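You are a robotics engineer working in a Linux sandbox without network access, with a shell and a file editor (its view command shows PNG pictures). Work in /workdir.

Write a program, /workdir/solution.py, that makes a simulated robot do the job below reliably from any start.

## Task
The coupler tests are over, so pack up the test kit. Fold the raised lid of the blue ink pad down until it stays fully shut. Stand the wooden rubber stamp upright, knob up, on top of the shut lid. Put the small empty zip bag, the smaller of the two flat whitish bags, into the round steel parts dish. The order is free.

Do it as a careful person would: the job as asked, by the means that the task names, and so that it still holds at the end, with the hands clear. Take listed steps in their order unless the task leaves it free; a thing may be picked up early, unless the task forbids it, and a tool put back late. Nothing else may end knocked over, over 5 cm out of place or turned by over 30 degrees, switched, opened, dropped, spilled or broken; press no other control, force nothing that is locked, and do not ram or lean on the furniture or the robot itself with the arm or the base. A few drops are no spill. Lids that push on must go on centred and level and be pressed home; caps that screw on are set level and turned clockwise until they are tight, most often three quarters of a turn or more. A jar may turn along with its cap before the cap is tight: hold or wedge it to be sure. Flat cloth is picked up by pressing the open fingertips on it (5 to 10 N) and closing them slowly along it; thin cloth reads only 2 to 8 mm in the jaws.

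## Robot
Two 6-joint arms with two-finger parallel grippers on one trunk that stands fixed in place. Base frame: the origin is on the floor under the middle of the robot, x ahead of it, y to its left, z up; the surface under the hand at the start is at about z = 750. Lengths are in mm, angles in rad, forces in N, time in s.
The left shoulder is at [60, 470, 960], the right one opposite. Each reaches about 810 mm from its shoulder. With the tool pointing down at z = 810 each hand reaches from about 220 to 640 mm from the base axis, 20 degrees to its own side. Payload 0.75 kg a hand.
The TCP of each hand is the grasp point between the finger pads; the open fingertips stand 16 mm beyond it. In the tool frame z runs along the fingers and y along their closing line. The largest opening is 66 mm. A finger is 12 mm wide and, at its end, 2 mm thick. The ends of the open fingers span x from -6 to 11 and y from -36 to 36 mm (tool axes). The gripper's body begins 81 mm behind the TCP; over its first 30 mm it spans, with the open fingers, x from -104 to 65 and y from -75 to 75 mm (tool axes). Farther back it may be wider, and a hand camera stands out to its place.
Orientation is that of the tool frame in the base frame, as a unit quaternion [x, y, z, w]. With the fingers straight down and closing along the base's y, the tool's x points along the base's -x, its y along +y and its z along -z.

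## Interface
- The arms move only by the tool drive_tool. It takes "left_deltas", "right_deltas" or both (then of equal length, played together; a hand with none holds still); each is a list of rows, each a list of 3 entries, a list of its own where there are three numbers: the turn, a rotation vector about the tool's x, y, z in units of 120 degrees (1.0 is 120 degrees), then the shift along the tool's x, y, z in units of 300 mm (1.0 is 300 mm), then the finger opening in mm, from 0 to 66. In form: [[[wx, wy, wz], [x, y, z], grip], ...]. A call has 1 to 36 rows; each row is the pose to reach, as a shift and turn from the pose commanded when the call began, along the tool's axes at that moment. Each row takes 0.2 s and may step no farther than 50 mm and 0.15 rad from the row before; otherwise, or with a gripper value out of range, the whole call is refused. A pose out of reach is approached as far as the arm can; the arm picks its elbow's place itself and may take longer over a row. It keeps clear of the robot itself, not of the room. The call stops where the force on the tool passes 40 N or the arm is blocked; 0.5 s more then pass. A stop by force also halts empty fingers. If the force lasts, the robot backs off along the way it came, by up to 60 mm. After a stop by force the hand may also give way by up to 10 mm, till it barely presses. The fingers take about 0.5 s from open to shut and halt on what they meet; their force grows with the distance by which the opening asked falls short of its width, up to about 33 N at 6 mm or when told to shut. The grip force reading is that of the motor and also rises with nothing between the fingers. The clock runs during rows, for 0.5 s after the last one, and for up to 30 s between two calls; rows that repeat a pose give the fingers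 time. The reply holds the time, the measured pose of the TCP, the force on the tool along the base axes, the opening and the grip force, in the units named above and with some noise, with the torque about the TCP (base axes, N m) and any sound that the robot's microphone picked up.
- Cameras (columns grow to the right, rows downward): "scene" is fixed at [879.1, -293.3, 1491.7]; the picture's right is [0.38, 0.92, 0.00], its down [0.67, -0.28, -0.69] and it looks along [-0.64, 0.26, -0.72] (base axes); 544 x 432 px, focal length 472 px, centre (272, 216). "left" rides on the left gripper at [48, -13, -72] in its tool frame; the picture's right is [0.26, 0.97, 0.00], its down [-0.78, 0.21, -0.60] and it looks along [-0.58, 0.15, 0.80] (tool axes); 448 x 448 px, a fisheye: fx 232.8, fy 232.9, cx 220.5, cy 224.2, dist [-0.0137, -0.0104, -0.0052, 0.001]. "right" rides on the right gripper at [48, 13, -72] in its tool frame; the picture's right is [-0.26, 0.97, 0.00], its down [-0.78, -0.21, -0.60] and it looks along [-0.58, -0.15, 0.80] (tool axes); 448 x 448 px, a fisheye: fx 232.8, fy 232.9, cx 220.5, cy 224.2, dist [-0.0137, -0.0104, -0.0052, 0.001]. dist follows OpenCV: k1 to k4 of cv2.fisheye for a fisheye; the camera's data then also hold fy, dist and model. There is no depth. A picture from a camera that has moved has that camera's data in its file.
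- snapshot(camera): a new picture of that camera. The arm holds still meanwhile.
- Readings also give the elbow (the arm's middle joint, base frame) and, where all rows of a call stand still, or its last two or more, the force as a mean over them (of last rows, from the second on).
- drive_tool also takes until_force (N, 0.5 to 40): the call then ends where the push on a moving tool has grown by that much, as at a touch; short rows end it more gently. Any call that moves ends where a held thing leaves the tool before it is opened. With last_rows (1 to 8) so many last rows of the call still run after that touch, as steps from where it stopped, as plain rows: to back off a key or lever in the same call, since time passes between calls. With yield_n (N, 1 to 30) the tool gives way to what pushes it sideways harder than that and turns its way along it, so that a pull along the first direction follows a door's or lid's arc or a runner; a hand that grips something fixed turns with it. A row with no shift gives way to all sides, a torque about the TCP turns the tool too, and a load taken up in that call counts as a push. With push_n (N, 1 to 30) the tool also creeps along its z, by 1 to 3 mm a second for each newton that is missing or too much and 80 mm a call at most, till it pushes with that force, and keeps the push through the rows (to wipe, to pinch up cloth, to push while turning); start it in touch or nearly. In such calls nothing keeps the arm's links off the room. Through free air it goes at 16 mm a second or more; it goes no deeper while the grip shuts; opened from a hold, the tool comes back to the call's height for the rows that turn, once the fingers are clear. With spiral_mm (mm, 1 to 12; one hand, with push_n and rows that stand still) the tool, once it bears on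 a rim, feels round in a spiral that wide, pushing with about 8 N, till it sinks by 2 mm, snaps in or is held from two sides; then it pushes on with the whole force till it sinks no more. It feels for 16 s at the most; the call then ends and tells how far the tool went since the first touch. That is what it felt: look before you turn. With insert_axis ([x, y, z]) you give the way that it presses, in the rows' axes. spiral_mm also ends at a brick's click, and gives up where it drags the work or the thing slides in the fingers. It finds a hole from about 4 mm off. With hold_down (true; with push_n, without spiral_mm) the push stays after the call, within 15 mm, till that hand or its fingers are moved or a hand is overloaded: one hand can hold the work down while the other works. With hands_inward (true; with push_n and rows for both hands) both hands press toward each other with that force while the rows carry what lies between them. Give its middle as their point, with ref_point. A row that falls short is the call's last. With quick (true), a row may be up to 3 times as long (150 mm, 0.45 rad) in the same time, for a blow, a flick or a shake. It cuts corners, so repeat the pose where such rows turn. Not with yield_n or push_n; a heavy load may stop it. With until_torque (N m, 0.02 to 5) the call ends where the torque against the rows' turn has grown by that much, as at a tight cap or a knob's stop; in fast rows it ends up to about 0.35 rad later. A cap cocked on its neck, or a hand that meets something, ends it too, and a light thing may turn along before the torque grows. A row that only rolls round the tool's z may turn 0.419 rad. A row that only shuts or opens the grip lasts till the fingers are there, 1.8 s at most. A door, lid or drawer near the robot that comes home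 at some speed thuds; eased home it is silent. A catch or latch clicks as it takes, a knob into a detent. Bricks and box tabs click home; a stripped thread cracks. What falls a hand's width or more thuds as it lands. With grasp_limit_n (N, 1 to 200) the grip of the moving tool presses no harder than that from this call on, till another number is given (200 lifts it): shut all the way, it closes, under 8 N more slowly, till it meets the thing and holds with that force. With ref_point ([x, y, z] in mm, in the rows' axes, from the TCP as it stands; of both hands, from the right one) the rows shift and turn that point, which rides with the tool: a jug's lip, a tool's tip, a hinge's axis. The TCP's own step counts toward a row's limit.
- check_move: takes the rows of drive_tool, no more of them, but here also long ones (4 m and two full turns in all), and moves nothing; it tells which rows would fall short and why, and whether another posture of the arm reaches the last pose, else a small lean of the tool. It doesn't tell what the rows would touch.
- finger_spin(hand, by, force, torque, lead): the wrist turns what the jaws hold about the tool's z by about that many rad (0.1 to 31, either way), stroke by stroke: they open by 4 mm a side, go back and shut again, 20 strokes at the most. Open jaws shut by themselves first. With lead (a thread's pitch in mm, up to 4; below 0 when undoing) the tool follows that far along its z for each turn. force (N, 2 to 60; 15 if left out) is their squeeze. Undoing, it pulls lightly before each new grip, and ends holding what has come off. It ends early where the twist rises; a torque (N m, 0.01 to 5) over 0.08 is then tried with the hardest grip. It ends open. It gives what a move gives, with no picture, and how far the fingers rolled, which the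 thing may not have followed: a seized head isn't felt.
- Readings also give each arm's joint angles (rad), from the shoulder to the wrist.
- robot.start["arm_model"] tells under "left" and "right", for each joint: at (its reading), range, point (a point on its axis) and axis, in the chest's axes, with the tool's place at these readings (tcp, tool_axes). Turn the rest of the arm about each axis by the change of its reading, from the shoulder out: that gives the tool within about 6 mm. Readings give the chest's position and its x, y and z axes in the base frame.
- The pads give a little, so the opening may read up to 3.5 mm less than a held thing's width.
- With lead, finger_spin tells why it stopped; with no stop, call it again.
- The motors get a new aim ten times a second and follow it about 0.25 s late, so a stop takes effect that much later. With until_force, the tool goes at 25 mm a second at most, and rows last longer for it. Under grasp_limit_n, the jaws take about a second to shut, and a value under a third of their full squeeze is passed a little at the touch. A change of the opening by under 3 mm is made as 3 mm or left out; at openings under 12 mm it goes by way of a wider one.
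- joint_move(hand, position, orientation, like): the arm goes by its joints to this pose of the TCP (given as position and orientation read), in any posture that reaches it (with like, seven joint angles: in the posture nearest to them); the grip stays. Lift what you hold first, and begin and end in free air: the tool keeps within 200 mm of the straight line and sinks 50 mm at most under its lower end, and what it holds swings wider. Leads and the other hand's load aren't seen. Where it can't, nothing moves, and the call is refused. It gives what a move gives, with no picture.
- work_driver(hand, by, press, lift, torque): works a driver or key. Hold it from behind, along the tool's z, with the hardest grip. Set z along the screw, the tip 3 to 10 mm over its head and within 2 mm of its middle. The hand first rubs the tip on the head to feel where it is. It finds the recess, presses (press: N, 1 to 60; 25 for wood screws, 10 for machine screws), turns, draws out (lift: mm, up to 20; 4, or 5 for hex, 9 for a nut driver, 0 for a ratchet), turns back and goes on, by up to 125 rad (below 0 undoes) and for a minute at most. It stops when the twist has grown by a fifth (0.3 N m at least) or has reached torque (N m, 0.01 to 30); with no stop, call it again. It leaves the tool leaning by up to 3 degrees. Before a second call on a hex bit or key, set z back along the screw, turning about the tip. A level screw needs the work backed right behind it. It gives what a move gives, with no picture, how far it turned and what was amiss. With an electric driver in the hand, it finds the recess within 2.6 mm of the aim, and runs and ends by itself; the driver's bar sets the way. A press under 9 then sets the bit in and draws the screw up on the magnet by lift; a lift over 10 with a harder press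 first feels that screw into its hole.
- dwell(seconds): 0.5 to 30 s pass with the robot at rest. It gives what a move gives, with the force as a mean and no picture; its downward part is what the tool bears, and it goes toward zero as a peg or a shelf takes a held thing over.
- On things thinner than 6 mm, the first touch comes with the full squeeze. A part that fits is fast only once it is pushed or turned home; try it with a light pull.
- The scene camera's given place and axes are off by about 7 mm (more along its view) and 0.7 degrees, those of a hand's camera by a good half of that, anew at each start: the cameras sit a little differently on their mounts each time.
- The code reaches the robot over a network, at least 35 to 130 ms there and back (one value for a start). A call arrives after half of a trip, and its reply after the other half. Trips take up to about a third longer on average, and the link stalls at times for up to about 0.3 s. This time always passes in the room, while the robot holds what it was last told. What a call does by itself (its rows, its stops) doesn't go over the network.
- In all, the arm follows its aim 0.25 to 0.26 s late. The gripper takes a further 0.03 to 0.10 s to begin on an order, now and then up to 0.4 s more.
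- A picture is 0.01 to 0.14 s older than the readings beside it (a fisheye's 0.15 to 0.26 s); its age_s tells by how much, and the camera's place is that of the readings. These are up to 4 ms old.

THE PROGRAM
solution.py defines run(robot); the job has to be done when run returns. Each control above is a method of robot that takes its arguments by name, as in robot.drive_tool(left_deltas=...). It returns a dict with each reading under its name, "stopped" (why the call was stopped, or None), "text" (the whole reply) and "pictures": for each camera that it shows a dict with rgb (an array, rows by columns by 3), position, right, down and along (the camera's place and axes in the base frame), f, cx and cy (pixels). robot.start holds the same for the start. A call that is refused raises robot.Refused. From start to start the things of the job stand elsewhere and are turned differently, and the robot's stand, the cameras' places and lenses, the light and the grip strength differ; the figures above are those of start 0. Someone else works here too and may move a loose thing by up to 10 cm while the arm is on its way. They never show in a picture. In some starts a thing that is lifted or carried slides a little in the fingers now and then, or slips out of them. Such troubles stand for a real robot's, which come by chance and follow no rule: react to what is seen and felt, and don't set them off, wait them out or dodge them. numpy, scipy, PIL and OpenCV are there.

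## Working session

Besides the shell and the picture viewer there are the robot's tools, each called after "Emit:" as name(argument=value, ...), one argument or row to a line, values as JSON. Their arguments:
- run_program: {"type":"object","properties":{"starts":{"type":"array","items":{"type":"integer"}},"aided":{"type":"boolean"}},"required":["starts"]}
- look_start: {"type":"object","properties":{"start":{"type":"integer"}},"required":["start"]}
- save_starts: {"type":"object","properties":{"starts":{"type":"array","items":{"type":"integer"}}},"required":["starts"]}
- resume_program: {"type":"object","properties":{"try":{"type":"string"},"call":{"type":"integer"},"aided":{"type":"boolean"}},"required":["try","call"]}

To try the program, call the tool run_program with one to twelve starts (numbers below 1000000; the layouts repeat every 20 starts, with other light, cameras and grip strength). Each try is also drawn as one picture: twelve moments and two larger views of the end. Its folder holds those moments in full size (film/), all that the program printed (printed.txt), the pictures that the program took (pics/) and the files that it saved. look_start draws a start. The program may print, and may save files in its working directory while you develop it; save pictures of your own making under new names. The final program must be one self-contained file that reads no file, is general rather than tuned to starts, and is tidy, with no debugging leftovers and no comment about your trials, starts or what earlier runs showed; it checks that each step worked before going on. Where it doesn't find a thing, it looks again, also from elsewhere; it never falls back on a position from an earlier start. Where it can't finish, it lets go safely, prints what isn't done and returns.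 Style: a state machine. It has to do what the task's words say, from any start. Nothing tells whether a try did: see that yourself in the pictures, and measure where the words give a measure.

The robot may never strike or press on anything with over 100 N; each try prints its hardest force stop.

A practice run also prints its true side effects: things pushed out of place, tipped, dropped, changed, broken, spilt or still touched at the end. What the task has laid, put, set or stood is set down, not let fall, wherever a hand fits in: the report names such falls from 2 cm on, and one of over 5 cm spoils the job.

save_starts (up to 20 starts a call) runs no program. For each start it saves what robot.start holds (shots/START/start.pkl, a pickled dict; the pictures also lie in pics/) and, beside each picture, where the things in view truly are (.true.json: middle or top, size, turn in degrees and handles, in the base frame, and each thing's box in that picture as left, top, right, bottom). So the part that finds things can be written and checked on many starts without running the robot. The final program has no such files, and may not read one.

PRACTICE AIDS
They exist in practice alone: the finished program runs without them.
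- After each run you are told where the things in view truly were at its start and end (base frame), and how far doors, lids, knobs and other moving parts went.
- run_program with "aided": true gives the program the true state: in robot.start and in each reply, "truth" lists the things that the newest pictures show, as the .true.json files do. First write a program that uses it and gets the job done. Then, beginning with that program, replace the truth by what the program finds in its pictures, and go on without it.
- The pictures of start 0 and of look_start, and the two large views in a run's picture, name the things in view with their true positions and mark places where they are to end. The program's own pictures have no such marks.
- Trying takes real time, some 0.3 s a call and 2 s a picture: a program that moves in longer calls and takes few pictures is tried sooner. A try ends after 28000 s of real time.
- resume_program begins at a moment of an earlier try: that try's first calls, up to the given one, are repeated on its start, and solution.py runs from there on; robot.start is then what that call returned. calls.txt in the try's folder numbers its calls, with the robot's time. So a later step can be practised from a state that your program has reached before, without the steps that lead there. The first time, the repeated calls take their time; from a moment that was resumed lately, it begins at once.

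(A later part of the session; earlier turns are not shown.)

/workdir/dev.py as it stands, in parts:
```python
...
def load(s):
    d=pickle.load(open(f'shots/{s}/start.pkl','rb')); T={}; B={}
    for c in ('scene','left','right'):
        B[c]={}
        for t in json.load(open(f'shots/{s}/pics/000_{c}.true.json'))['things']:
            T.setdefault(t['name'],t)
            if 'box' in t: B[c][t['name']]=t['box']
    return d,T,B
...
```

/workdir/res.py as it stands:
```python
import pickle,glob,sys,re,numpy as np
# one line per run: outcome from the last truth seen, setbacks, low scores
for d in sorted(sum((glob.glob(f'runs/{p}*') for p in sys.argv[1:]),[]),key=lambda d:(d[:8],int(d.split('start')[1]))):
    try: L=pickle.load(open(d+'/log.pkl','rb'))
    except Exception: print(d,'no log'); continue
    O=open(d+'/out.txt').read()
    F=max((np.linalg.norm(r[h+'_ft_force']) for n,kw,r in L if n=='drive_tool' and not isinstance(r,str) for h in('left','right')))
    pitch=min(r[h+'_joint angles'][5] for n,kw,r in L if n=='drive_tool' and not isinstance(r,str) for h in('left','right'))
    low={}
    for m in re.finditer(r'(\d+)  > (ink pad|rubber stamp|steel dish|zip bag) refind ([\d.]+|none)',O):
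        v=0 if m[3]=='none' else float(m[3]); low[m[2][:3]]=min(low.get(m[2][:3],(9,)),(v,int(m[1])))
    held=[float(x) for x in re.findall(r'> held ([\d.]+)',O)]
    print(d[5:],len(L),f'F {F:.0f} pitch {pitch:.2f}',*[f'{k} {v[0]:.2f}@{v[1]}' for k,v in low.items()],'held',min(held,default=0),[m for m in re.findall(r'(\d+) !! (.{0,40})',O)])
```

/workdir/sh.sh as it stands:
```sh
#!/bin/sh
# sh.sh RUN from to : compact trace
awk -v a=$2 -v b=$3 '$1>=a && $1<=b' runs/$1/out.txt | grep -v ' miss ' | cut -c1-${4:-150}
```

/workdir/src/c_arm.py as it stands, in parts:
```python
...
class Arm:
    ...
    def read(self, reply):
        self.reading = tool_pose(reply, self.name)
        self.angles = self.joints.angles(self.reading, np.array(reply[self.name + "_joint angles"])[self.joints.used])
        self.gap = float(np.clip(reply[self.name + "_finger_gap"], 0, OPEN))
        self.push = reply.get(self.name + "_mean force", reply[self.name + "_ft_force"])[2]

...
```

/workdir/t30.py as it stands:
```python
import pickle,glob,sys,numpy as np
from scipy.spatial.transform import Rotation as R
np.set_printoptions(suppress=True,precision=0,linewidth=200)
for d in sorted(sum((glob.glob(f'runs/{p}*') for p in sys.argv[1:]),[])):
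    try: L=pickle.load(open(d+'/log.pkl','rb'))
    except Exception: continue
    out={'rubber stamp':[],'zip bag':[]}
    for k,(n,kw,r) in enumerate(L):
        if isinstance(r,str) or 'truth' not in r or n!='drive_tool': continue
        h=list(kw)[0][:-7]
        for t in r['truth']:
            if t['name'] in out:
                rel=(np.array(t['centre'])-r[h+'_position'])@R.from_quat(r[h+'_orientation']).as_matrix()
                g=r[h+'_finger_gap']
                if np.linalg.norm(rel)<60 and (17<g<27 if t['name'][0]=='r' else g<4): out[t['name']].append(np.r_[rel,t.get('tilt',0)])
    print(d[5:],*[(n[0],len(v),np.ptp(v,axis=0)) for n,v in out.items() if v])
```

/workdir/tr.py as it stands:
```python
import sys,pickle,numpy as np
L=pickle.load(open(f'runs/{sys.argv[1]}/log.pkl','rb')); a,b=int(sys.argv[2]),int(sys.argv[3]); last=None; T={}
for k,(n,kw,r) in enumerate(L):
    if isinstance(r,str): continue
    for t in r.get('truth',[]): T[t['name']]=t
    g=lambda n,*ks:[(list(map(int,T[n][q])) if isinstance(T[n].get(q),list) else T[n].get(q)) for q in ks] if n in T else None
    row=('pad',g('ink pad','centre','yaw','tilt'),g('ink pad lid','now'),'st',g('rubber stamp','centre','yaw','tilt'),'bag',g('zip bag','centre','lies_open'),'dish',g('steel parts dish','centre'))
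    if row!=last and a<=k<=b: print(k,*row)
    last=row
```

Emit:
run_program(
  starts=[41,48,49,50,51,52,53,54],
  aided=true,
)

```text
start 41: the program ran to its end; ended at 185 s after 111 calls; force stops 0; side effects: none; picture: runs/027_start41/film.png
truly, at the start (base frame, mm): ink pad lid middle [290.0, -45.0, 790.0], turned to 110.5 degrees (shut 0.0, open 178.0); rubber stamp middle [382.0, -148.0, 788.0], turned 171.0 degrees; ink pad middle [286.0, 10.0, 757.0], turned -176.0 degrees; zip bag middle [663.0, -152.0, 754.0], its own corners [[636.0, -129.0, 753.0], [644.0, -181.0, 754.0], [689.0, -174.0, 754.0], [682.0, -122.0, 753.0]], 100% lying open; dish top [401.0, -377.0, 764.0], turned 56.0 degrees; sprue offcut middle [415.0, -377.0, 765.0], turned 91.0 degrees; sprue offcut middle [385.0, -379.0, 765.0], turned 76.0 degrees; steel parts dish middle [401.0, -377.0, 771.0], turned 56.0 degrees; model shunter middle [560.0, -585.0, 794.0], turned -90.0 degrees; leaflet bag middle [630.0, -320.0, 753.0], its own corners [[591.0, -278.0, 753.0], [586.0, -356.0, 753.0], [669.0, -362.0, 753.0], [674.0, -284.0, 753.0]], 100% lying open; speed knob middle [671.0, -612.0, 818.0], turned to 0.0 degrees (shut 0.0, open 270.0); black height gauge middle [579.0, -88.0, 763.0], turned -154.0 degrees; keyboard forward arrow key middle [766.0, -337.0, 773.0], slid to -0.0 (shut 0.0, open 4.0); keyboard down arrow key middle [767.0, -318.0, 773.0], slid to -0.0 (shut 0.0, open 4.0); keyboard back arrow key middle [769.0, -299.0, 773.0], slid to -0.0 (shut 0.0, open 4.0); tweezers middle [553.0, 184.0, 757.0], turned -58.0 degrees
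truly, at the end (base frame, mm): ink pad lid middle [287.0, 12.0, 766.0], turned to -0.0 degrees (shut 0.0, open 178.0); rubber stamp middle [288.0, 10.0, 806.0], turned -169.0 degrees; ink pad middle [287.0, 12.0, 757.0], turned -177.0 degrees; zip bag middle [391.0, -381.0, 770.0], its own corners [[376.0, -364.0, 765.0], [366.0, -395.0, 774.0], [401.0, -402.0, 769.0], [412.0, -362.0, 768.0]], 59% lying open; dish top [401.0, -377.0, 764.0], turned 56.0 degrees; steel parts dish middle [401.0, -377.0, 771.0], turned 56.0 degrees; model shunter middle [560.0, -585.0, 794.0], turned -90.0 degrees; tweezers middle [553.0, 184.0, 757.0], turned -58.0 degrees
truly, parts that move: ink pad lid turns from 0 (shut) to 178 (open) degrees: 110.5 at the start, -0 to 110.5 on the way, -0 at the end; speed knob turns from 0 (shut) to 270 (open) degrees: 0 at the start, 0 to 0 on the way, 0 at the end; keyboard forward arrow key slides from 0 (shut) to 4 (open) mm: -0 at the start, -0 to -0 on the way, -0 at the end; keyboard down arrow key slides from 0 (shut) to 4 (open) mm: -0 at the start, -0 to -0 on the way, -0 at the end; keyboard back arrow key slides from 0 (shut) to 4 (open) mm: -0 at the start, -0 to -0 on the way, -0 at the end; tweezers leg turns from 0 (shut) to 5 (open) degrees: -0 at the start, -0 to -0 on the way, -0 at the end; keyboard second alt key slides from 0 (shut) to 4 (open) mm: -0 at the start, -0 to -0 on the way, -0 at the end; keyboard fn key slides from 0 (shut) to 4 (open) mm: -0 at the start, -0 to -0 on the way, -0 at the end
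Done.

start 48: the program ran to its end; ended at 225 s after 123 calls; force stops 0; side effects: none; picture: runs/027_start48/film.png
truly, at the start (base frame, mm): ink pad lid middle [258.0, 222.0, 790.0], turned to 110.5 degrees (shut 0.0, open 178.0); rubber stamp middle [309.0, -108.0, 788.0], turned -66.0 degrees; ink pad middle [295.0, 181.0, 757.0], turned 42.0 degrees; zip bag middle [613.0, -152.0, 754.0], its own corners [[586.0, -129.0, 753.0], [594.0, -181.0, 754.0], [639.0, -174.0, 754.0], [632.0, -123.0, 753.0]], 100% lying open; dish top [299.0, -399.0, 764.0], turned 73.0 degrees; black height gauge middle [529.0, -89.0, 763.0], turned -154.0 degrees; tweezers middle [503.0, 184.0, 757.0], turned -58.0 degrees; tweezers leg middle [505.0, 189.0, 757.0], turned to -0.0 degrees (shut 0.0, open 5.0); studded height gauge middle [566.0, -66.0, 759.0], turned -82.0 degrees; scratched height gauge middle [545.0, -31.0, 759.0], turned 180.0 degrees; sprue offcut middle [313.0, -395.0, 765.0], turned 108.0 degrees; steel parts dish middle [299.0, -399.0, 771.0], turned 73.0 degrees; sprue offcut middle [285.0, -405.0, 765.0], turned 93.0 degrees; leaflet bag middle [580.0, -320.0, 753.0], its own corners [[540.0, -279.0, 753.0], [536.0, -356.0, 753.0], [619.0, -362.0, 753.0], [624.0, -284.0, 753.0]], 100% lying open; grey height gauge middle [586.0, -24.0, 760.0], turned -53.0 degrees; brown height gauge middle [620.0, -21.0, 761.0], turned 0.0 degrees
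truly, at the end (base frame, mm): ink pad lid middle [352.0, 114.0, 766.0], turned to -0.0 degrees (shut 0.0, open 178.0); rubber stamp middle [354.0, 114.0, 806.0], turned -48.0 degrees; ink pad middle [352.0, 114.0, 757.0], turned 41.0 degrees; zip bag middle [290.0, -399.0, 770.0], its own corners [[273.0, -381.0, 765.0], [272.0, -424.0, 775.0], [306.0, -412.0, 764.0], [309.0, -377.0, 770.0]], 59% lying open; dish top [299.0, -399.0, 764.0], turned 73.0 degrees; steel parts dish middle [299.0, -399.0, 771.0], turned 73.0 degrees; model shunter middle [510.0, -585.0, 794.0], turned -90.0 degrees; speed knob middle [621.0, -612.0, 818.0], turned to 0.0 degrees (shut 0.0, open 270.0); cross screwdriver middle [620.0, 360.0, 765.0], turned -4.0 degrees; tweezers middle [503.0, 184.0, 757.0], turned -58.0 degrees; leaflet bag middle [580.0, -320.0, 753.0], its own corners [[540.0, -279.0, 753.0], [536.0, -356.0, 753.0], [619.0, -362.0, 753.0], [624.0, -284.0, 753.0]], 100% lying open; tweezers leg middle [505.0, 189.0, 757.0], turned to -0.0 degrees (shut 0.0, open 5.0); art brush middle [630.0, 430.0, 755.0], turned 7.0 degrees
truly, parts that move: ink pad lid turns from 0 (shut) to 178 (open) degrees: 110.5 at the start, -0 to 111.6 on the way, -0 at the end; tweezers leg turns from 0 (shut) to 5 (open) degrees: -0 at the start, -0 to -0 on the way, -0 at the end; keyboard second alt key slides from 0 (shut) to 4 (open) mm: -0 at the start, -0 to -0 on the way, -0 at the end; keyboard fn key slides from 0 (shut) to 4 (open) mm: -0 at the start, -0 to -0 on the way, -0 at the end; keyboard menu key slides from 0 (shut) to 4 (open) mm: -0 at the start, -0 to -0 on the way, -0 at the end; keyboard space key slides from 0 (shut) to 4 (open) mm: -0 at the start, -0 to -0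 on the way, -0 at the end; keyboard forward arrow key slides from 0 (shut) to 4 (open) mm: -0 at the start, -0 to -0 on the way, -0 at the end; keyboard down arrow key slides from 0 (shut) to 4 (open) mm: -0 at the start, -0 to -0 on the way, -0 at the end
reach_lid: the ink pad is not in sight
reach_lid: the ink pad has moved
Done.

start 49: the program ran to its end; ended at 184 s after 110 calls; force stops 0; side effects: none; picture: runs/027_start49/film.png
truly, at the start (base frame, mm): ink pad lid middle [257.0, -166.0, 790.0], turned to 110.5 degrees (shut 0.0, open 178.0); rubber stamp middle [334.0, -5.0, 788.0], turned -75.0 degrees; ink pad middle [247.0, -112.0, 757.0], turned -170.0 degrees; zip bag middle [613.0, -202.0, 754.0], its own corners [[586.0, -179.0, 753.0], [594.0, -231.0, 754.0], [639.0, -224.0, 754.0], [632.0, -172.0, 753.0]], 100% lying open; dish top [271.0, -295.0, 764.0], turned -87.0 degrees; sprue offcut middle [283.0, -284.0, 765.0], turned -67.0 degrees; sprue offcut middle [259.0, -304.0, 765.0], turned -52.0 degrees; steel parts dish middle [271.0, -295.0, 771.0], turned -87.0 degrees; leaflet bag middle [580.0, -370.0, 753.0], its own corners [[541.0, -328.0, 753.0], [536.0, -406.0, 753.0], [619.0, -412.0, 753.0], [624.0, -334.0, 753.0]], 100% lying open; model shunter middle [510.0, -635.0, 794.0], turned -90.0 degrees; black height gauge middle [529.0, -138.0, 763.0], turned -154.0 degrees; tweezers middle [503.0, 134.0, 757.0], turned -58.0 degrees; tweezers leg middle [505.0, 139.0, 757.0], turned to -0.0 degrees (shut 0.0, open 5.0); scratched height gauge middle [545.0, -81.0, 759.0], turned 180.0 degrees; studded height gauge middle [566.0, -116.0, 759.0], turned -82.0 degrees; coupler box middle [583.0, -46.0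, 754.0], turned -132.0 degrees
truly, at the end (base frame, mm): ink pad lid middle [248.0, -108.0, 766.0], turned to -0.0 degrees (shut 0.0, open 178.0); rubber stamp middle [246.0, -106.0, 806.0], turned -70.0 degrees; ink pad middle [248.0, -108.0, 757.0], turned -169.0 degrees; zip bag middle [262.0, -299.0, 770.0], its own corners [[242.0, -284.0, 764.0], [250.0, -327.0, 766.0], [287.0, -303.0, 765.0], [277.0, -276.0, 769.0]], 65% lying open; dish top [271.0, -295.0, 764.0], turned -87.0 degrees; sprue offcut middle [259.0, -304.0, 765.0], turned -52.0 degrees; steel parts dish middle [271.0, -295.0, 771.0], turned -87.0 degrees; sprue offcut middle [283.0, -284.0, 765.0], turned -67.0 degrees; model shunter middle [510.0, -635.0, 794.0], turned -90.0 degrees; leaflet bag middle [580.0, -370.0, 753.0], its own corners [[541.0, -328.0, 753.0], [536.0, -406.0, 753.0], [619.0, -412.0, 753.0], [624.0, -334.0, 753.0]], 100% lying open; test card middle [300.0, 800.0, 750.0], turned -84.0 degrees; speed knob middle [621.0, -662.0, 818.0], turned to 0.0 degrees (shut 0.0, open 270.0); cross screwdriver middle [620.0, 310.0, 765.0], turned -4.0 degrees; art brush middle [630.0, 380.0, 755.0], turned 7.0 degrees
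truly, parts that move: ink pad lid turns from 0 (shut) to 178 (open) degrees: 110.5 at the start, -0 to 110.5 on the way, -0 at the end; tweezers leg turns from 0 (shut) to 5 (open) degrees: -0 at the start, -0 to -0 on the way, -0 at the end; keyboard space key slides from 0 (shut) to 4 (open) mm: -0 at the start, -0 to -0 on the way, -0 at the end; keyboard fn key slides from 0 (shut) to 4 (open) mm: -0 at the start, -0 to -0 on the way, -0 at the end; model shunter axle turns from 0 (shut) to 360 (open) degrees: 0 at the start, 0 to 0 on the way, 0 at the end; speed knob turns from 0 (shut) to 270 (open) degrees: 0 at the start, 0 to 0 on the way, 0 at the end
Done.

start 50: the program ran to its end; ended at 182 s after 111 calls; force stops 0; side effects: none; picture: runs/027_start50/film.png
truly, at the start (base frame, mm): ink pad lid middle [385.0, 66.0, 790.0], turned to 110.5 degrees (shut 0.0, open 178.0); rubber stamp middle [403.0, -176.0, 788.0], turned 167.0 degrees; ink pad middle [350.0, 109.0, 757.0], turned -141.0 degrees; zip bag middle [613.0, -202.0, 754.0], its own corners [[586.0, -179.0, 753.0], [594.0, -231.0, 754.0], [639.0, -224.0, 754.0], [632.0, -173.0, 753.0]], 100% lying open; dish top [299.0, -397.0, 764.0], turned 24.0 degrees; sprue offcut middle [311.0, -405.0, 765.0], turned 59.0 degrees; steel parts dish middle [299.0, -397.0, 771.0], turned 24.0 degrees; sprue offcut middle [285.0, -390.0, 765.0], turned 44.0 degrees; leaflet bag middle [580.0, -370.0, 753.0], its own corners [[540.0, -329.0, 753.0], [536.0, -406.0, 753.0], [619.0, -412.0, 753.0], [624.0, -334.0, 753.0]], 100% lying open; black height gauge middle [529.0, -139.0, 763.0], turned -154.0 degrees; studded height gauge middle [566.0, -116.0, 759.0], turned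 -82.0 degrees; tweezers middle [503.0, 134.0, 757.0], turned -58.0 degrees; tweezers leg middle [505.0, 139.0, 757.0], turned to -0.0 degrees (shut 0.0, open 5.0); scratched height gauge middle [545.0, -81.0, 759.0], turned 180.0 degrees; grey height gauge middle [586.0, -74.0, 760.0], turned -53.0 degrees; half used sprue middle [645.0, -135.0, 754.0], turned -53.0 degrees
truly, at the end (base frame, mm): ink pad lid middle [354.0, 108.0, 766.0], turned to -0.0 degrees (shut 0.0, open 178.0); rubber stamp middle [357.0, 108.0, 806.0], turned -168.0 degrees; ink pad middle [354.0, 108.0, 757.0], turned -141.0 degrees; zip bag middle [287.0, -400.0, 771.0], its own corners [[270.0, -381.0, 767.0], [265.0, -422.0, 771.0], [307.0, -414.0, 765.0], [307.0, -379.0, 771.0]], 64% lying open; dish top [299.0, -397.0, 764.0], turned 24.0 degrees; steel parts dish middle [299.0, -397.0, 771.0], turned 24.0 degrees; small screwdriver middle [540.0, 455.0, 754.0], turned 28.0 degrees; model shunter middle [510.0, -635.0, 794.0], turned -90.0 degrees; leaflet bag middle [580.0, -370.0, 753.0], its own corners [[540.0, -329.0, 753.0], [536.0, -406.0, 753.0], [619.0, -412.0, 753.0], [624.0, -334.0, 753.0]], 100% lying open; cross screwdriver middle [620.0, 310.0, 765.0], turned -4.0 degrees; speed knob middle [621.0, -662.0, 818.0], turned to 0.0 degrees (shut 0.0, open 270.0); art brush middle [630.0, 380.0, 755.0], turned 7.0 degrees
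truly, parts that move: ink pad lid turns from 0 (shut) to 178 (open) degrees: 110.5 at the start, -0 to 110.5 on the way, -0 at the end; tweezers leg turns from 0 (shut) to 5 (open) degrees: -0 at the start, -0 to -0 on the way, -0 at the end; speed knob turns from 0 (shut) to 270 (open) degrees: 0 at the start, 0 to 0 on the way, 0 at the end; keyboard space key slides from 0 (shut) to 4 (open) mm: -0 at the start, -0 to -0 on the way, -0 at the end; keyboard forward arrow key slides from 0 (shut) to 4 (open) mm: -0 at the start, -0 to -0 on the way, -0 at the end; keyboard down arrow key slides from 0 (shut) to 4 (open) mm: -0 at the start, -0 to -0 on the way, -0 at the end
Done.

start 51: the program ran to its end; ended at 197 s after 111 calls; force stops 0; side effects: none; picture: runs/027_start51/film.png
truly, at the start (base frame, mm): ink pad lid middle [338.0, 148.0, 790.0], turned to 110.5 degrees (shut 0.0, open 178.0); rubber stamp middle [327.0, -197.0, 788.0], turned -109.0 degrees; ink pad middle [344.0, 93.0, 757.0], turned 6.0 degrees; zip bag middle [663.0, -252.0, 754.0], its own corners [[636.0, -229.0, 753.0], [644.0, -281.0, 754.0], [689.0, -274.0, 754.0], [682.0, -223.0, 753.0]], 100% lying open; dish top [345.0, -467.0, 764.0], turned 136.0 degrees; sprue offcut middle [348.0, -453.0, 765.0], turned 171.0 degrees; steel parts dish middle [345.0, -467.0, 771.0], turned 136.0 degrees; tweezers middle [553.0, 84.0, 757.0], turned -58.0 degrees; black height gauge middle [579.0, -189.0, 763.0], turned -154.0 degrees; tweezers leg middle [555.0, 89.0, 757.0], turned to -0.0 degrees (shut 0.0, open 5.0); studded height gauge middle [616.0, -166.0, 759.0], turned -82.0 degrees; scratched height gauge middle [595.0, -131.0, 759.0], turned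 180.0 degrees; leaflet bag middle [630.0, -420.0, 753.0], its own corners [[590.0, -379.0, 753.0], [586.0, -456.0, 753.0], [669.0, -462.0, 753.0], [674.0, -384.0, 753.0]], 100% lying open; grey height gauge middle [636.0, -124.0, 760.0], turned -53.0 degrees; coupler box middle [633.0, -96.0, 754.0], turned -132.0 degrees; brown height gauge middle [670.0, -121.0, 761.0], turned 0.0 degrees
truly, at the end (base frame, mm): ink pad lid middle [345.0, 93.0, 766.0], turned to -0.0 degrees (shut 0.0, open 178.0); rubber stamp middle [345.0, 94.0, 806.0], turned -90.0 degrees; ink pad middle [345.0, 93.0, 757.0], turned 6.0 degrees; zip bag middle [334.0, -468.0, 768.0], its own corners [[326.0, -442.0, 765.0], [310.0, -486.0, 764.0], [352.0, -488.0, 766.0], [358.0, -455.0, 767.0]], 72% lying open; dish top [345.0, -467.0, 764.0], turned 136.0 degrees; sprue offcut middle [348.0, -452.0, 765.0], turned 171.0 degrees; steel parts dish middle [345.0, -467.0, 771.0], turned 136.0 degrees; small screwdriver middle [590.0, 405.0, 754.0], turned 28.0 degrees; model shunter middle [560.0, -685.0, 794.0], turned -90.0 degrees; leaflet bag middle [630.0, -420.0, 753.0], its own corners [[590.0, -379.0, 753.0], [586.0, -456.0, 753.0], [669.0, -462.0, 753.0], [674.0, -384.0, 753.0]], 100% lying open
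truly, parts that move: ink pad lid turns from 0 (shut) to 178 (open) degrees: 110.5 at the start, -0 to 110.5 on the way, -0 at the end; tweezers leg turns from 0 (shut) to 5 (open) degrees: -0 at the start, -0 to -0 on the way, -0 at the end; keyboard forward arrow key slides from 0 (shut) to 4 (open) mm: -0 at the start, -0 to -0 on the way, -0 at the end; open wagon axle turns from 0 (shut) to 360 (open) degrees: -0 at the start, -0 to -0 on the way, -0 at the end; keyboard down arrow key slides from 0 (shut) to 4 (open) mm: -0 at the start, -0 to -0 on the way, -0 at the end
Done.

start 52: the program ran to its end; ended at 191 s after 110 calls; force stops 0; side effects: none; picture: runs/027_start52/film.png
truly, at the start (base frame, mm): ink pad lid middle [323.0, 67.0, 790.0], turned to 110.5 degrees (shut 0.0, open 178.0); rubber stamp middle [399.0, -16.0, 788.0], turned 45.0 degrees; ink pad middle [269.0, 56.0, 757.0], turned -78.0 degrees; zip bag middle [613.0, -102.0, 754.0], its own corners [[586.0, -79.0, 753.0], [594.0, -131.0, 754.0], [639.0, -124.0, 754.0], [632.0, -73.0, 753.0]], 100% lying open; dish top [340.0, -270.0, 764.0], turned -156.0 degrees; sprue offcut middle [328.0, -262.0, 765.0], turned -121.0 degrees; steel parts dish middle [340.0, -270.0, 771.0], turned -156.0 degrees; sprue offcut middle [354.0, -277.0, 765.0], turned -136.0 degrees; tweezers middle [503.0, 234.0, 757.0], turned -58.0 degrees; tweezers leg middle [505.0, 239.0, 757.0], turned to -0.0 degrees (shut 0.0, open 5.0); scratched height gauge middle [545.0, 19.0, 759.0], turned 180.0 degrees; whisker coupler middle [565.0, 41.0, 760.0], turned 95.0 degrees; plastic coupler middle [570.0, 54.0, 757.0], turned -100.0 degrees; black height gauge middle [529.0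, -39.0, 763.0], turned -154.0 degrees; whisker coupler middle [568.0, 24.0, 755.0], turned 114.0 degrees; coupler box middle [583.0, 54.0, 754.0], turned -132.0 degrees
truly, at the end (base frame, mm): ink pad lid middle [270.0, 53.0, 766.0], turned to -0.0 degrees (shut 0.0, open 178.0); rubber stamp middle [271.0, 54.0, 806.0], turned 62.0 degrees; ink pad middle [270.0, 53.0, 757.0], turned -78.0 degrees; zip bag middle [335.0, -277.0, 771.0], its own corners [[315.0, -265.0, 766.0], [322.0, -302.0, 778.0], [350.0, -291.0, 764.0], [353.0, -255.0, 774.0]], 53% lying open; dish top [340.0, -270.0, 764.0], turned -156.0 degrees; steel parts dish middle [340.0, -270.0, 771.0], turned -156.0 degrees; model shunter middle [510.0, -535.0, 794.0], turned -90.0 degrees; sprue offcut middle [326.0, -259.0, 765.0], turned -120.0 degrees; tweezers middle [503.0, 234.0, 757.0], turned -58.0 degrees; speed knob middle [621.0, -562.0, 818.0], turned to 0.0 degrees (shut 0.0, open 270.0); tweezers leg middle [505.0, 239.0, 757.0], turned to -0.0 degrees (shut 0.0, open 5.0); open wagon middle [510.0, -720.0, 785.0], turned -90.0 degrees; direction slider middle [601.0, -640.0, 815.0], slid to 18.0 (shut 0.0, open 18.0); leaflet bag middle [580.0, -270.0, 753.0], its own corners [[541.0, -229.0, 753.0], [536.0, -306.0, 753.0], [619.0, -312.0, 753.0], [624.0, -234.0, 753.0]], 100% lying open
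truly, parts that move: ink pad lid turns from 0 (shut) to 178 (open) degrees: 110.5 at the start, -0 to 110.5 on the way, -0 at the end; tweezers leg turns from 0 (shut) to 5 (open) degrees: -0 at the start, -0 to -0 on the way, -0 at the end; speed knob turns from 0 (shut) to 270 (open) degrees: 0 at the start, 0 to 0 on the way, 0 at the end; keyboard second alt key slides from 0 (shut) to 4 (open) mm: -0 at the start, -0 to -0 on the way, -0 at the end; keyboard fn key slides from 0 (shut) to 4 (open) mm: -0 at the start, -0 to -0 on the way, -0 at the end; model shunter axle turns from 0 (shut) to 360 (open) degrees: 0 at the start, 0 to 0 on the way, 0 at the end; keyboard forward arrow key slides from 0 (shut) to 4 (open) mm: -0 at the start, -0 to -0 on the way, -0 at the end; model shunter axle turns from 0 (shut) to 360 (open) degrees: 0 at the start, 0 to 0 on the way, 0 at the end
Done.

start 53: the program ran to its end; ended at 186 s after 108 calls; force stops 0; side effects: none; picture: runs/027_start53/film.png
truly, at the start (base frame, mm): ink pad lid middle [319.0, 158.0, 790.0], turned to 110.5 degrees (shut 0.0, open 178.0); rubber stamp middle [397.0, -80.0, 788.0], turned 149.0 degrees; ink pad middle [294.0, 109.0, 757.0], turned -27.0 degrees; zip bag middle [663.0, -152.0, 754.0], its own corners [[636.0, -129.0, 753.0], [644.0, -181.0, 754.0], [689.0, -174.0, 754.0], [682.0, -123.0, 753.0]], 100% lying open; dish top [369.0, -242.0, 764.0], turned -117.0 degrees; tweezers middle [553.0, 184.0, 757.0], turned -58.0 degrees; tweezers leg middle [555.0, 189.0, 757.0], turned to -0.0 degrees (shut 0.0, open 5.0); steel parts dish middle [369.0, -242.0, 771.0], turned -117.0 degrees; scratched height gauge middle [595.0, -31.0, 759.0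], turned 180.0 degrees; coupler box middle [633.0, 4.0, 754.0], turned -132.0 degrees; grey height gauge middle [636.0, -24.0, 760.0], turned -53.0 degrees; blister pack middle [693.0, 69.0, 756.0], turned -96.0 degrees; black height gauge middle [579.0, -89.0, 763.0], turned -154.0 degrees; studded height gauge middle [616.0, -66.0, 759.0], turned -82.0 degrees; cross screwdriver middle [670.0, 360.0, 765.0], turned -4.0 degrees; brown height gauge middle [670.0, -21.0, 761.0], turned 0.0 degrees
truly, at the end (base frame, mm): ink pad lid middle [294.0, 107.0, 766.0], turned to -0.0 degrees (shut 0.0, open 178.0); rubber stamp middle [293.0, 107.0, 806.0], turned 163.0 degrees; ink pad middle [294.0, 107.0, 757.0], turned -27.0 degrees; zip bag middle [360.0, -247.0, 770.0], its own corners [[337.0, -237.0, 767.0], [342.0, -266.0, 767.0], [378.0, -261.0, 767.0], [369.0, -219.0, 772.0]], 59% lying open; dish top [369.0, -242.0, 764.0], turned -117.0 degrees; steel parts dish middle [369.0, -242.0, 771.0], turned -117.0 degrees; model shunter middle [560.0, -585.0, 794.0], turned -90.0 degrees; small screwdriver middle [590.0, 505.0, 754.0], turned 28.0 degrees; tweezers middle [553.0, 184.0, 757.0], turned -58.0 degrees
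truly, parts that move: ink pad lid turns from 0 (shut) to 178 (open) degrees: 110.5 at the start, -0 to 110.5 on the way, -0 at the end; tweezers leg turns from 0 (shut) to 5 (open) degrees: -0 at the start, -0 to -0 on the way, -0 at the end; model shunter axle turns from 0 (shut) to 360 (open) degrees: 0 at the start, 0 to 0 on the way, 0 at the end
Done.

start 54: the program ran to its end; ended at 197 s after 111 calls; force stops 0; side effects: none; picture: runs/027_start54/film.png
truly, at the start (base frame, mm): ink pad lid middle [270.0, 21.0, 790.0], turned to 110.5 degrees (shut 0.0, open 178.0); rubber stamp middle [377.0, -58.0, 788.0], turned -30.0 degrees; ink pad middle [289.0, 73.0, 757.0], turned 160.0 degrees; zip bag middle [613.0, -102.0, 754.0], its own corners [[586.0, -79.0, 753.0], [594.0, -131.0, 754.0], [639.0, -124.0, 754.0], [632.0, -72.0, 753.0]], 100% lying open; dish top [285.0, -202.0, 764.0], turned 58.0 degrees; sprue offcut middle [299.0, -202.0, 765.0], turned 93.0 degrees; steel parts dish middle [285.0, -202.0, 771.0], turned 58.0 degrees; sprue offcut middle [270.0, -204.0, 765.0], turned 78.0 degrees; tweezers middle [503.0, 234.0, 757.0], turned -58.0 degrees; tweezers leg middle [505.0, 239.0, 757.0], turned to -0.0 degrees (shut 0.0, open 5.0); scratched height gauge middle [545.0, 19.0, 759.0], turned 180.0 degrees; whisker coupler middle [568.0, 24.0, 755.0], turned 114.0 degrees; coupler box middle [583.0, 54.0, 754.0], turned -132.0 degrees; grey height gauge middle [586.0, 26.0, 760.0], turned -53.0 degrees; black height gauge middle [529.0, -38.0, 763.0], turned -154.0 degrees; studded height gauge middle [566.0, -16.0, 759.0], turned -82.0 degrees
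truly, at the end (base frame, mm): ink pad lid middle [290.0, 74.0, 766.0], turned to -0.0 degrees (shut 0.0, open 178.0); rubber stamp middle [289.0, 77.0, 806.0], turned -15.0 degrees; ink pad middle [289.0, 74.0, 757.0], turned 159.0 degrees; zip bag middle [278.0, -204.0, 771.0], its own corners [[255.0, -198.0, 768.0], [272.0, -229.0, 775.0], [294.0, -219.0, 768.0], [285.0, -175.0, 764.0]], 58% lying open; dish top [285.0, -202.0, 764.0], turned 58.0 degrees; model shunter middle [510.0, -535.0, 794.0], turned -90.0 degrees; sprue offcut middle [268.0, -204.0, 765.0], turned 81.0 degrees; sprue offcut middle [299.0, -202.0, 765.0], turned 93.0 degrees; steel parts dish middle [285.0, -202.0, 771.0], turned 58.0 degrees; tweezers middle [503.0, 234.0, 757.0], turned -58.0 degrees; speed knob middle [621.0, -562.0, 818.0], turned to 0.0 degrees (shut 0.0, open 270.0); open wagon middle [510.0, -720.0, 785.0], turned -90.0 degrees; tweezers leg middle [505.0, 239.0, 757.0], turned to -0.0 degrees (shut 0.0, open 5.0); direction slider middle [601.0, -640.0, 815.0], slid to 18.0 (shut 0.0, open 18.0); cross screwdriver middle [620.0, 410.0, 765.0], turned -4.0 degrees; leaflet bag middle [580.0, -270.0, 753.0], its own corners [[541.0, -228.0, 753.0], [536.0, -306.0, 753.0], [619.0, -312.0, 753.0], [624.0, -234.0, 753.0]], 100% lying open
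truly, parts that move: ink pad lid turns from 0 (shut) to 178 (open) degrees: 110.5 at the start, -0 to 110.5 on the way, -0 at the end; tweezers leg turns from 0 (shut) to 5 (open) degrees: -0 at the start, -0 to -0 on the way, -0 at the end; speed knob turns from 0 (shut) to 270 (open) degrees: 0 at the start, 0 to 0 on the way, 0 at the end; keyboard second alt key slides from 0 (shut) to 4 (open) mm: -0 at the start, -0 to -0 on the way, -0 at the end; direction slider slides from 0 (shut) to 18 (open) mm: 18 at the start, 18 to 18 on the way, 18 at the end
Done.
```

```bash
cd /workdir && python3 res.py 027
```

```text
027_start41 112 F 29 pitch 0.63 ink 0.86@19 rub 0.89@51 zip 0.71@78 ste 0.75@106 held 0.92 []
027_start48 124 F 37 pitch 0.50 ink 0.00@7 rub 0.77@55 zip 0.65@88 ste 0.76@107 held 0.95 [('7', 'the ink pad is not in sight'), ('10', 'the ink pad has moved')]
027_start49 111 F 27 pitch 0.55 ink 0.75@20 rub 0.00@3 zip 0.69@78 ste 0.75@106 held 0.95 []
027_start50 112 F 35 pitch 0.32 ink 0.76@18 rub 0.91@48 zip 0.66@78 ste 0.88@96 held 0.92 []
027_start51 112 F 32 pitch 0.31 ink 0.88@17 rub 0.88@43 zip 0.66@77 ste 0.75@100 held 0.93 []
027_start52 111 F 28 pitch 0.65 ink 0.70@17 rub 0.00@3 zip 0.70@77 ste 0.79@105 held 0.97 []
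027_start53 109 F 34 pitch 0.51 ink 0.64@68 rub 0.82@46 zip 0.69@76 ste 0.80@103 held 0.81 []
027_start54 112 F 31 pitch 0.62 ink 0.74@68 rub 0.00@3 zip 0.63@78 ste 0.61@100 held 0.88 []
```

```bash
cd /workdir && python3 t30.py 026 027 | cut -c1-170 | head -40; ./sh.sh 027_start48 1 16 150; python3 tr.py 027_start48 0 30 | cut -c1-60
```

```text
026_start40 ('r', 11, array([5., 2., 4., 2.])) ('z', 6, array([4., 2., 2., 0.]))
026_start41 ('r', 14, array([8., 8., 6., 6.])) ('z', 7, array([1., 6., 2., 0.]))
026_start42 ('r', 10, array([4., 2., 3., 1.])) ('z', 5, array([3., 4., 2., 0.]))
026_start43 ('r', 12, array([2., 2., 4., 2.])) ('z', 6, array([1., 3., 1., 0.]))
026_start44 ('r', 13, array([2., 1., 1., 2.])) ('z', 6, array([2., 2., 4., 0.]))
026_start45 ('r', 10, array([1., 1., 1., 1.])) ('z', 5, array([0., 3., 1., 0.]))
026_start46 ('r', 13, array([3., 2., 1., 2.])) ('z', 6, array([1., 5., 2., 0.]))
026_start47 ('r', 11, array([2., 2., 6., 2.])) ('z', 5, array([1., 6., 4., 0.]))
027_start41 ('r', 13, array([3., 2., 8., 4.])) ('z', 5, array([1., 5., 2., 0.]))
027_start48 ('r', 10, array([3., 2., 6., 3.])) ('z', 6, array([1., 8., 4., 0.]))
027_start49 ('r', 9, array([1., 1., 3., 3.])) ('z', 5, array([1., 4., 2., 0.]))
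027_start50 ('r', 13, array([5., 4., 9., 4.])) ('z', 5, array([1., 7., 3., 0.]))
027_start51 ('r', 13, array([1., 2., 2., 3.])) ('z', 6, array([1., 3., 1., 0.]))
027_start52 ('r', 12, array([4., 2., 8., 2.])) ('z', 6, array([1., 5., 3., 0.]))
027_start53 ('r', 13, array([6., 3., 9., 3.])) ('z', 6, array([2., 2., 6., 0.]))
027_start54 ('r', 12, array([6., 2., 8., 2.])) ('z', 5, array([2., 1., 4., 0.]))
1     r 13 [ 279.  -469.9 1001.7] gap 66.0 F [12.4  0.5  3. ]
2     l 32 [266.8 207.8 918.3] gap 66.0 F [  9.9 -11.5  -1.3]
3  > ink pad refind 0.89 [295.2 178.7 750. ] [ 39.8   0.    0.  110.1] err [-1.6  3.   1.2]
4     l 6 [232.6 253.1 858.9] gap 0.0 F [ 8.4 -9.8 -4.8]
5  > ink pad refind 0.88 [291.9 176.5 750. ] [ 39.3   0.    0.  107.9] err [ 0.4  0.3 -0.7]
6     l 10 [232.9 250.4 812.9] gap 0.0 F [ 2.  -1.2  6.4]
7  > ink pad search none
7  > ink pad refind none
7 !! the ink pad is not in sight
7 == recover left
7 == get_clear left
8     l 10 [233.1 248.3 914.4] gap 0.0 F [ 1.7 -0.6 -9.7]
8 == choose left
8 == search left
8 == reach_lid left
9     l 8 [270.5 206.5 920.8] gap 66.0 F [-7.7  9.5 -2.1]
10  > ink pad search 0.97 [346.8 116.  750. ] [ 39.5   0.    0.  108.9] err [0.6 0.4 2.9]
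10  > ink pad refind 0.97 [346.8 116.  750. ] [ 39.5   0.    0.  108.9] err [0.6 0.4 2.9]
10 !! the ink pad has moved
10 == recover left
10 == get_clear left
10 == choose left
10 == search left
10 == reach_lid left
11     l 7 [325.3 146.  916.9] gap 66.0 F [-9.2 10.9 -1.7]
12  > ink pad refind 0.97 [347.  117.9 750. ] [ 39.5   0.    0.  110. ] err [ 0.5  0.5 -1. ]
13     l 6 [286.1 192.9 858. ] gap 0.0 F [  9.4 -10.9  -4.1]
14  > ink pad refind 0.95 [346.3 112.9 750. ] [ 39.    0.    0.  108.9] err [-0.4 -0.7  0.7]
15     l 10 [287.1 187.1 808.6] gap 0.0 F [ 2.2 -1.6  6. ]
16  > ink pad refind 0.94 [346.9 109.2 750. ] [ 38.6   0.    0.  110.3] err [-1.  -0.9 -2. ]
16 == fold_lid left
0 pad [[295, 181, 757], 42.0, 0] [110.5] st [[309, -108, 788
6 pad [[350, 117, 757], 41.0, 0] [111.6] st [[309, -108, 788
18 pad [[351, 116, 757], 41.0, 0] [109.9] st [[309, -108, 78
19 pad [[351, 116, 757], 41.0, 0] [106.6] st [[309, -108, 78
20 pad [[351, 116, 757], 41.0, 0] [102.3] st [[309, -108, 78
21 pad [[351, 116, 757], 41.0, 0] [97.2] st [[309, -108, 788
23 pad [[351, 116, 757], 41.0, 0] [94.0] st [[309, -108, 788
24 pad [[351, 116, 757], 41.0, 0] [89.3] st [[309, -108, 788
25 pad [[351, 116, 757], 41.0, 0] [81.3] st [[309, -108, 788
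26 pad [[351, 116, 757], 41.0, 0] [77.4] st [[309, -108, 788
28 pad [[351, 116, 757], 41.0, 0] [72.3] st [[309, -108, 788
29 pad [[351, 116, 757], 41.0, 0] [64.1] st [[309, -108, 788
30 pad [[351, 116, 757], 41.0, 0] [59.0] st [[309, -108, 788
```

```bash
cd /workdir && ./sh.sh 016_start28 1 20 130; python3 tr.py 016_start28 0 30 | cut -c1-100
```

```text
1     r 16 [ 280.1 -469.4  999.6] gap 65.9 F [11.8  0.6  5.5]
2     l 32 [271.1 206.5 919.2] gap 65.9 F [  9.1 -11.8  -1.3]
3  > ink pad refind 0.81 [295.7 181.1 750. ] [ 39.5   0.    0.  109.9] err [-1.8  3.4  0.7]
4     l 6 [234.8 256.4 858.4] gap 0.0 F [  8.5 -10.1  -4.6]
5  > ink pad refind 0.89 [293.4 177.4 750. ] [ 39.    0.    0.  108.4] err [-0.1 -0.4 -1. ]
6     l 10 [233.9 251.2 813.4] gap 0.0 F [ 1.5 -1.1  6.9]
7  > ink pad search none
7  > ink pad refind none
7 !! the ink pad is not in sight
7 == recover left
7 == get_clear left
8     l 10 [232.7 251.3 912. ] gap 0.0 F [ 1.1 -1.1 -9.8]
8 == choose left
8 == search left
8 == reach_lid left
9     l 8 [270.3 205.8 919.8] gap 65.9 F [-8.1  9.6 -1.9]
10  > ink pad search 0.94 [294.9 107.  750. ] [ 20.6   0.    0.  110.1] err [ 0.4  0.6 -0.4]
10  > ink pad refind 0.94 [294.9 107.  750. ] [ 20.6   0.    0.  110.1] err [ 0.4  0.6 -0.4]
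10 !! the ink pad has moved
10 == recover left
10 == get_clear left
10 == choose left
10 == search left
10 == reach_lid left
11     l 36 [279.2 156.5 920.5] gap 65.9 F [-6.6 12.7 -1.3]
12     l 13 [282.7 141.2 919.6] gap 65.9 F [-6.7 12.3 -1.5]
13  > ink pad refind 0.89 [297.7 105.8 750. ] [ 20.7   0.    0.  111. ] err [ 1.3 -0.4  0.3]
14     l 6 [262.2 195.9 858. ] gap 0.0 F [  7.3 -12.1  -4.8]
15  > ink pad refind 0.94 [293.6 103.1 750. ] [ 20.    0.    0.  110.3] err [-0.9 -0.3  1.2]
16     l 10 [261.  193.1 808.8] gap 0.0 F [ 2.  -1.8  6.3]
17  > ink pad refind 0.93 [293. 100. 750.] [ 19.5   0.    0.  111.6] err [-0.5 -0.6 -0.7]
17 == fold_lid left
18     l 6 [262.6 184.3 809.2] gap 0.0 F [-6.5 10.7  2.5]
19     l 5 [264.8 179.6 811. ] gap 0.0 F [-5.   9.4  3.3]
20     l 5 [264.4 176.9 813.6] gap 0.0 F [-6.1  9.3  0.4]
0 pad [[295, 181, 757], 42.0, 0] [110.5] st [[309, -108, 788], -66.0, 0] bag [[613, -152, 754], 1.0]
6 pad [[297, 116, 757], 24.0, 0] [112.4] st [[309, -108, 788], -66.0, 0] bag [[613, -152, 754], 1.0]
7 pad [[297, 106, 757], 22.0, 0] [112.4] st [[309, -108, 788], -66.0, 0] bag [[613, -152, 754], 1.0]
8 pad [[297, 106, 757], 23.0, 0] [112.4] st [[309, -108, 788], -66.0, 0] bag [[613, -152, 754], 1.0]
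19 pad [[297, 105, 757], 22.0, 0] [110.5] st [[309, -108, 788], -66.0, 0] bag [[613, -152, 754], 1.0
20 pad [[297, 105, 757], 22.0, 0] [108.7] st [[309, -108, 788], -66.0, 0] bag [[613, -152, 754], 1.0
21 pad [[297, 105, 757], 22.0, 0] [103.4] st [[309, -108, 788], -66.0, 0] bag [[613, -152, 754], 1.0
22 pad [[297, 105, 757], 22.0, 0] [98.5] st [[309, -108, 788], -66.0, 0] bag [[613, -152, 754], 1.0]
24 pad [[297, 105, 757], 22.0, 0] [94.9] st [[309, -108, 788], -66.0, 0] bag [[613, -152, 754], 1.0]
25 pad [[297, 105, 757], 22.0, 0] [91.3] st [[309, -108, 788], -66.0, 0] bag [[613, -152, 754], 1.0]
26 pad [[297, 105, 757], 22.0, 0] [83.1] st [[309, -108, 788], -66.0, 0] bag [[613, -152, 754], 1.0]
27 pad [[298, 105, 757], 22.0, 0] [80.0] st [[309, -108, 788], -66.0, 0] bag [[613, -152, 754], 1.0]
29 pad [[298, 105, 757], 22.0, 0] [74.6] st [[309, -108, 788], -66.0, 0] bag [[613, -152, 754], 1.0]
30 pad [[298, 105, 757], 22.0, 0] [66.9] st [[309, -108, 788], -66.0, 0] bag [[613, -152, 754], 1.0]
```

```bash
cd /workdir && cat > t46.py <<'E'
import pickle,glob,sys,re,numpy as np
for d in sorted(sum((glob.glob(f'runs/{p}*') for p in sys.argv[1:]),[])):
    L=pickle.load(open(d+'/log.pkl','rb')); O=open(d+'/out.txt').read()
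    a=[int(x) for x in re.findall(r'(\d+) == carry_bag',O)]; b=[int(x) for x in re.findall(r'(\d+) == check_bag',O)]
    if not a: continue
    out=[]
    for k in range(a[0],b[0]+1):
        n,kw,r=L[k]
        t=[t for t in r.get('truth',[]) if t['name']=='zip bag']
        if n=='drive_tool' and t and r['right_finger_gap']<12:
            c=np.array(t[0]['own_corners']); out.append(f"{r['right_position'][2]:.0f}:{t[0]['centre'][2]:.0f}/{c[:,2].min():.0f}")
    print(d[9:],*out)
E
python3 t46.py 026 027
```

```text
start40 804:790/777 859:848/832 836:825/810 792:780/765 789:778/764 789:774/764
start41 809:790/777 861:845/826 836:820/802 792:777/764 788:773/764 791:776/764 792:770/764
start42 807:789/774 862:849/837 835:822/811 790:777/765 789:773/764
start43 807:790/774 859:848/833 835:824/808 789:778/764 791:780/764 791:771/764
start44 798:784/772 854:840/826 832:819/806 789:776/764 790:777/764 790:770/764
start45 811:794/781 861:849/833 840:827/813 793:780/766 793:770/765
start46 805:791/780 856:842/826 834:821/806 789:776/764 791:778/764 791:771/764
start47 811:789/775 863:849/835 837:823/809 792:778/764 791:770/764
start41 810:792/784 862:846/837 837:822/812 792:777/768 792:770/765
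start48 806:793/780 858:844/831 834:820/807 791:777/764 790:777/764 790:770/764
start49 804:786/772 857:842/828 833:818/804 790:776/764 790:770/764
start50 804:789/777 858:844/828 835:821/805 790:776/764 789:771/765
start51 805:787/777 858:843/827 834:819/804 790:775/764 790:775/764 790:768/764
start52 805:786/770 860:847/834 835:821/808 790:777/764 792:778/765 792:771/764
start53 795:783/775 850:836/822 832:817/804 787:773/767 790:776/765 790:771/766
start54 806:787/776 858:843/825 838:823/804 790:775/764 789:771/764
```

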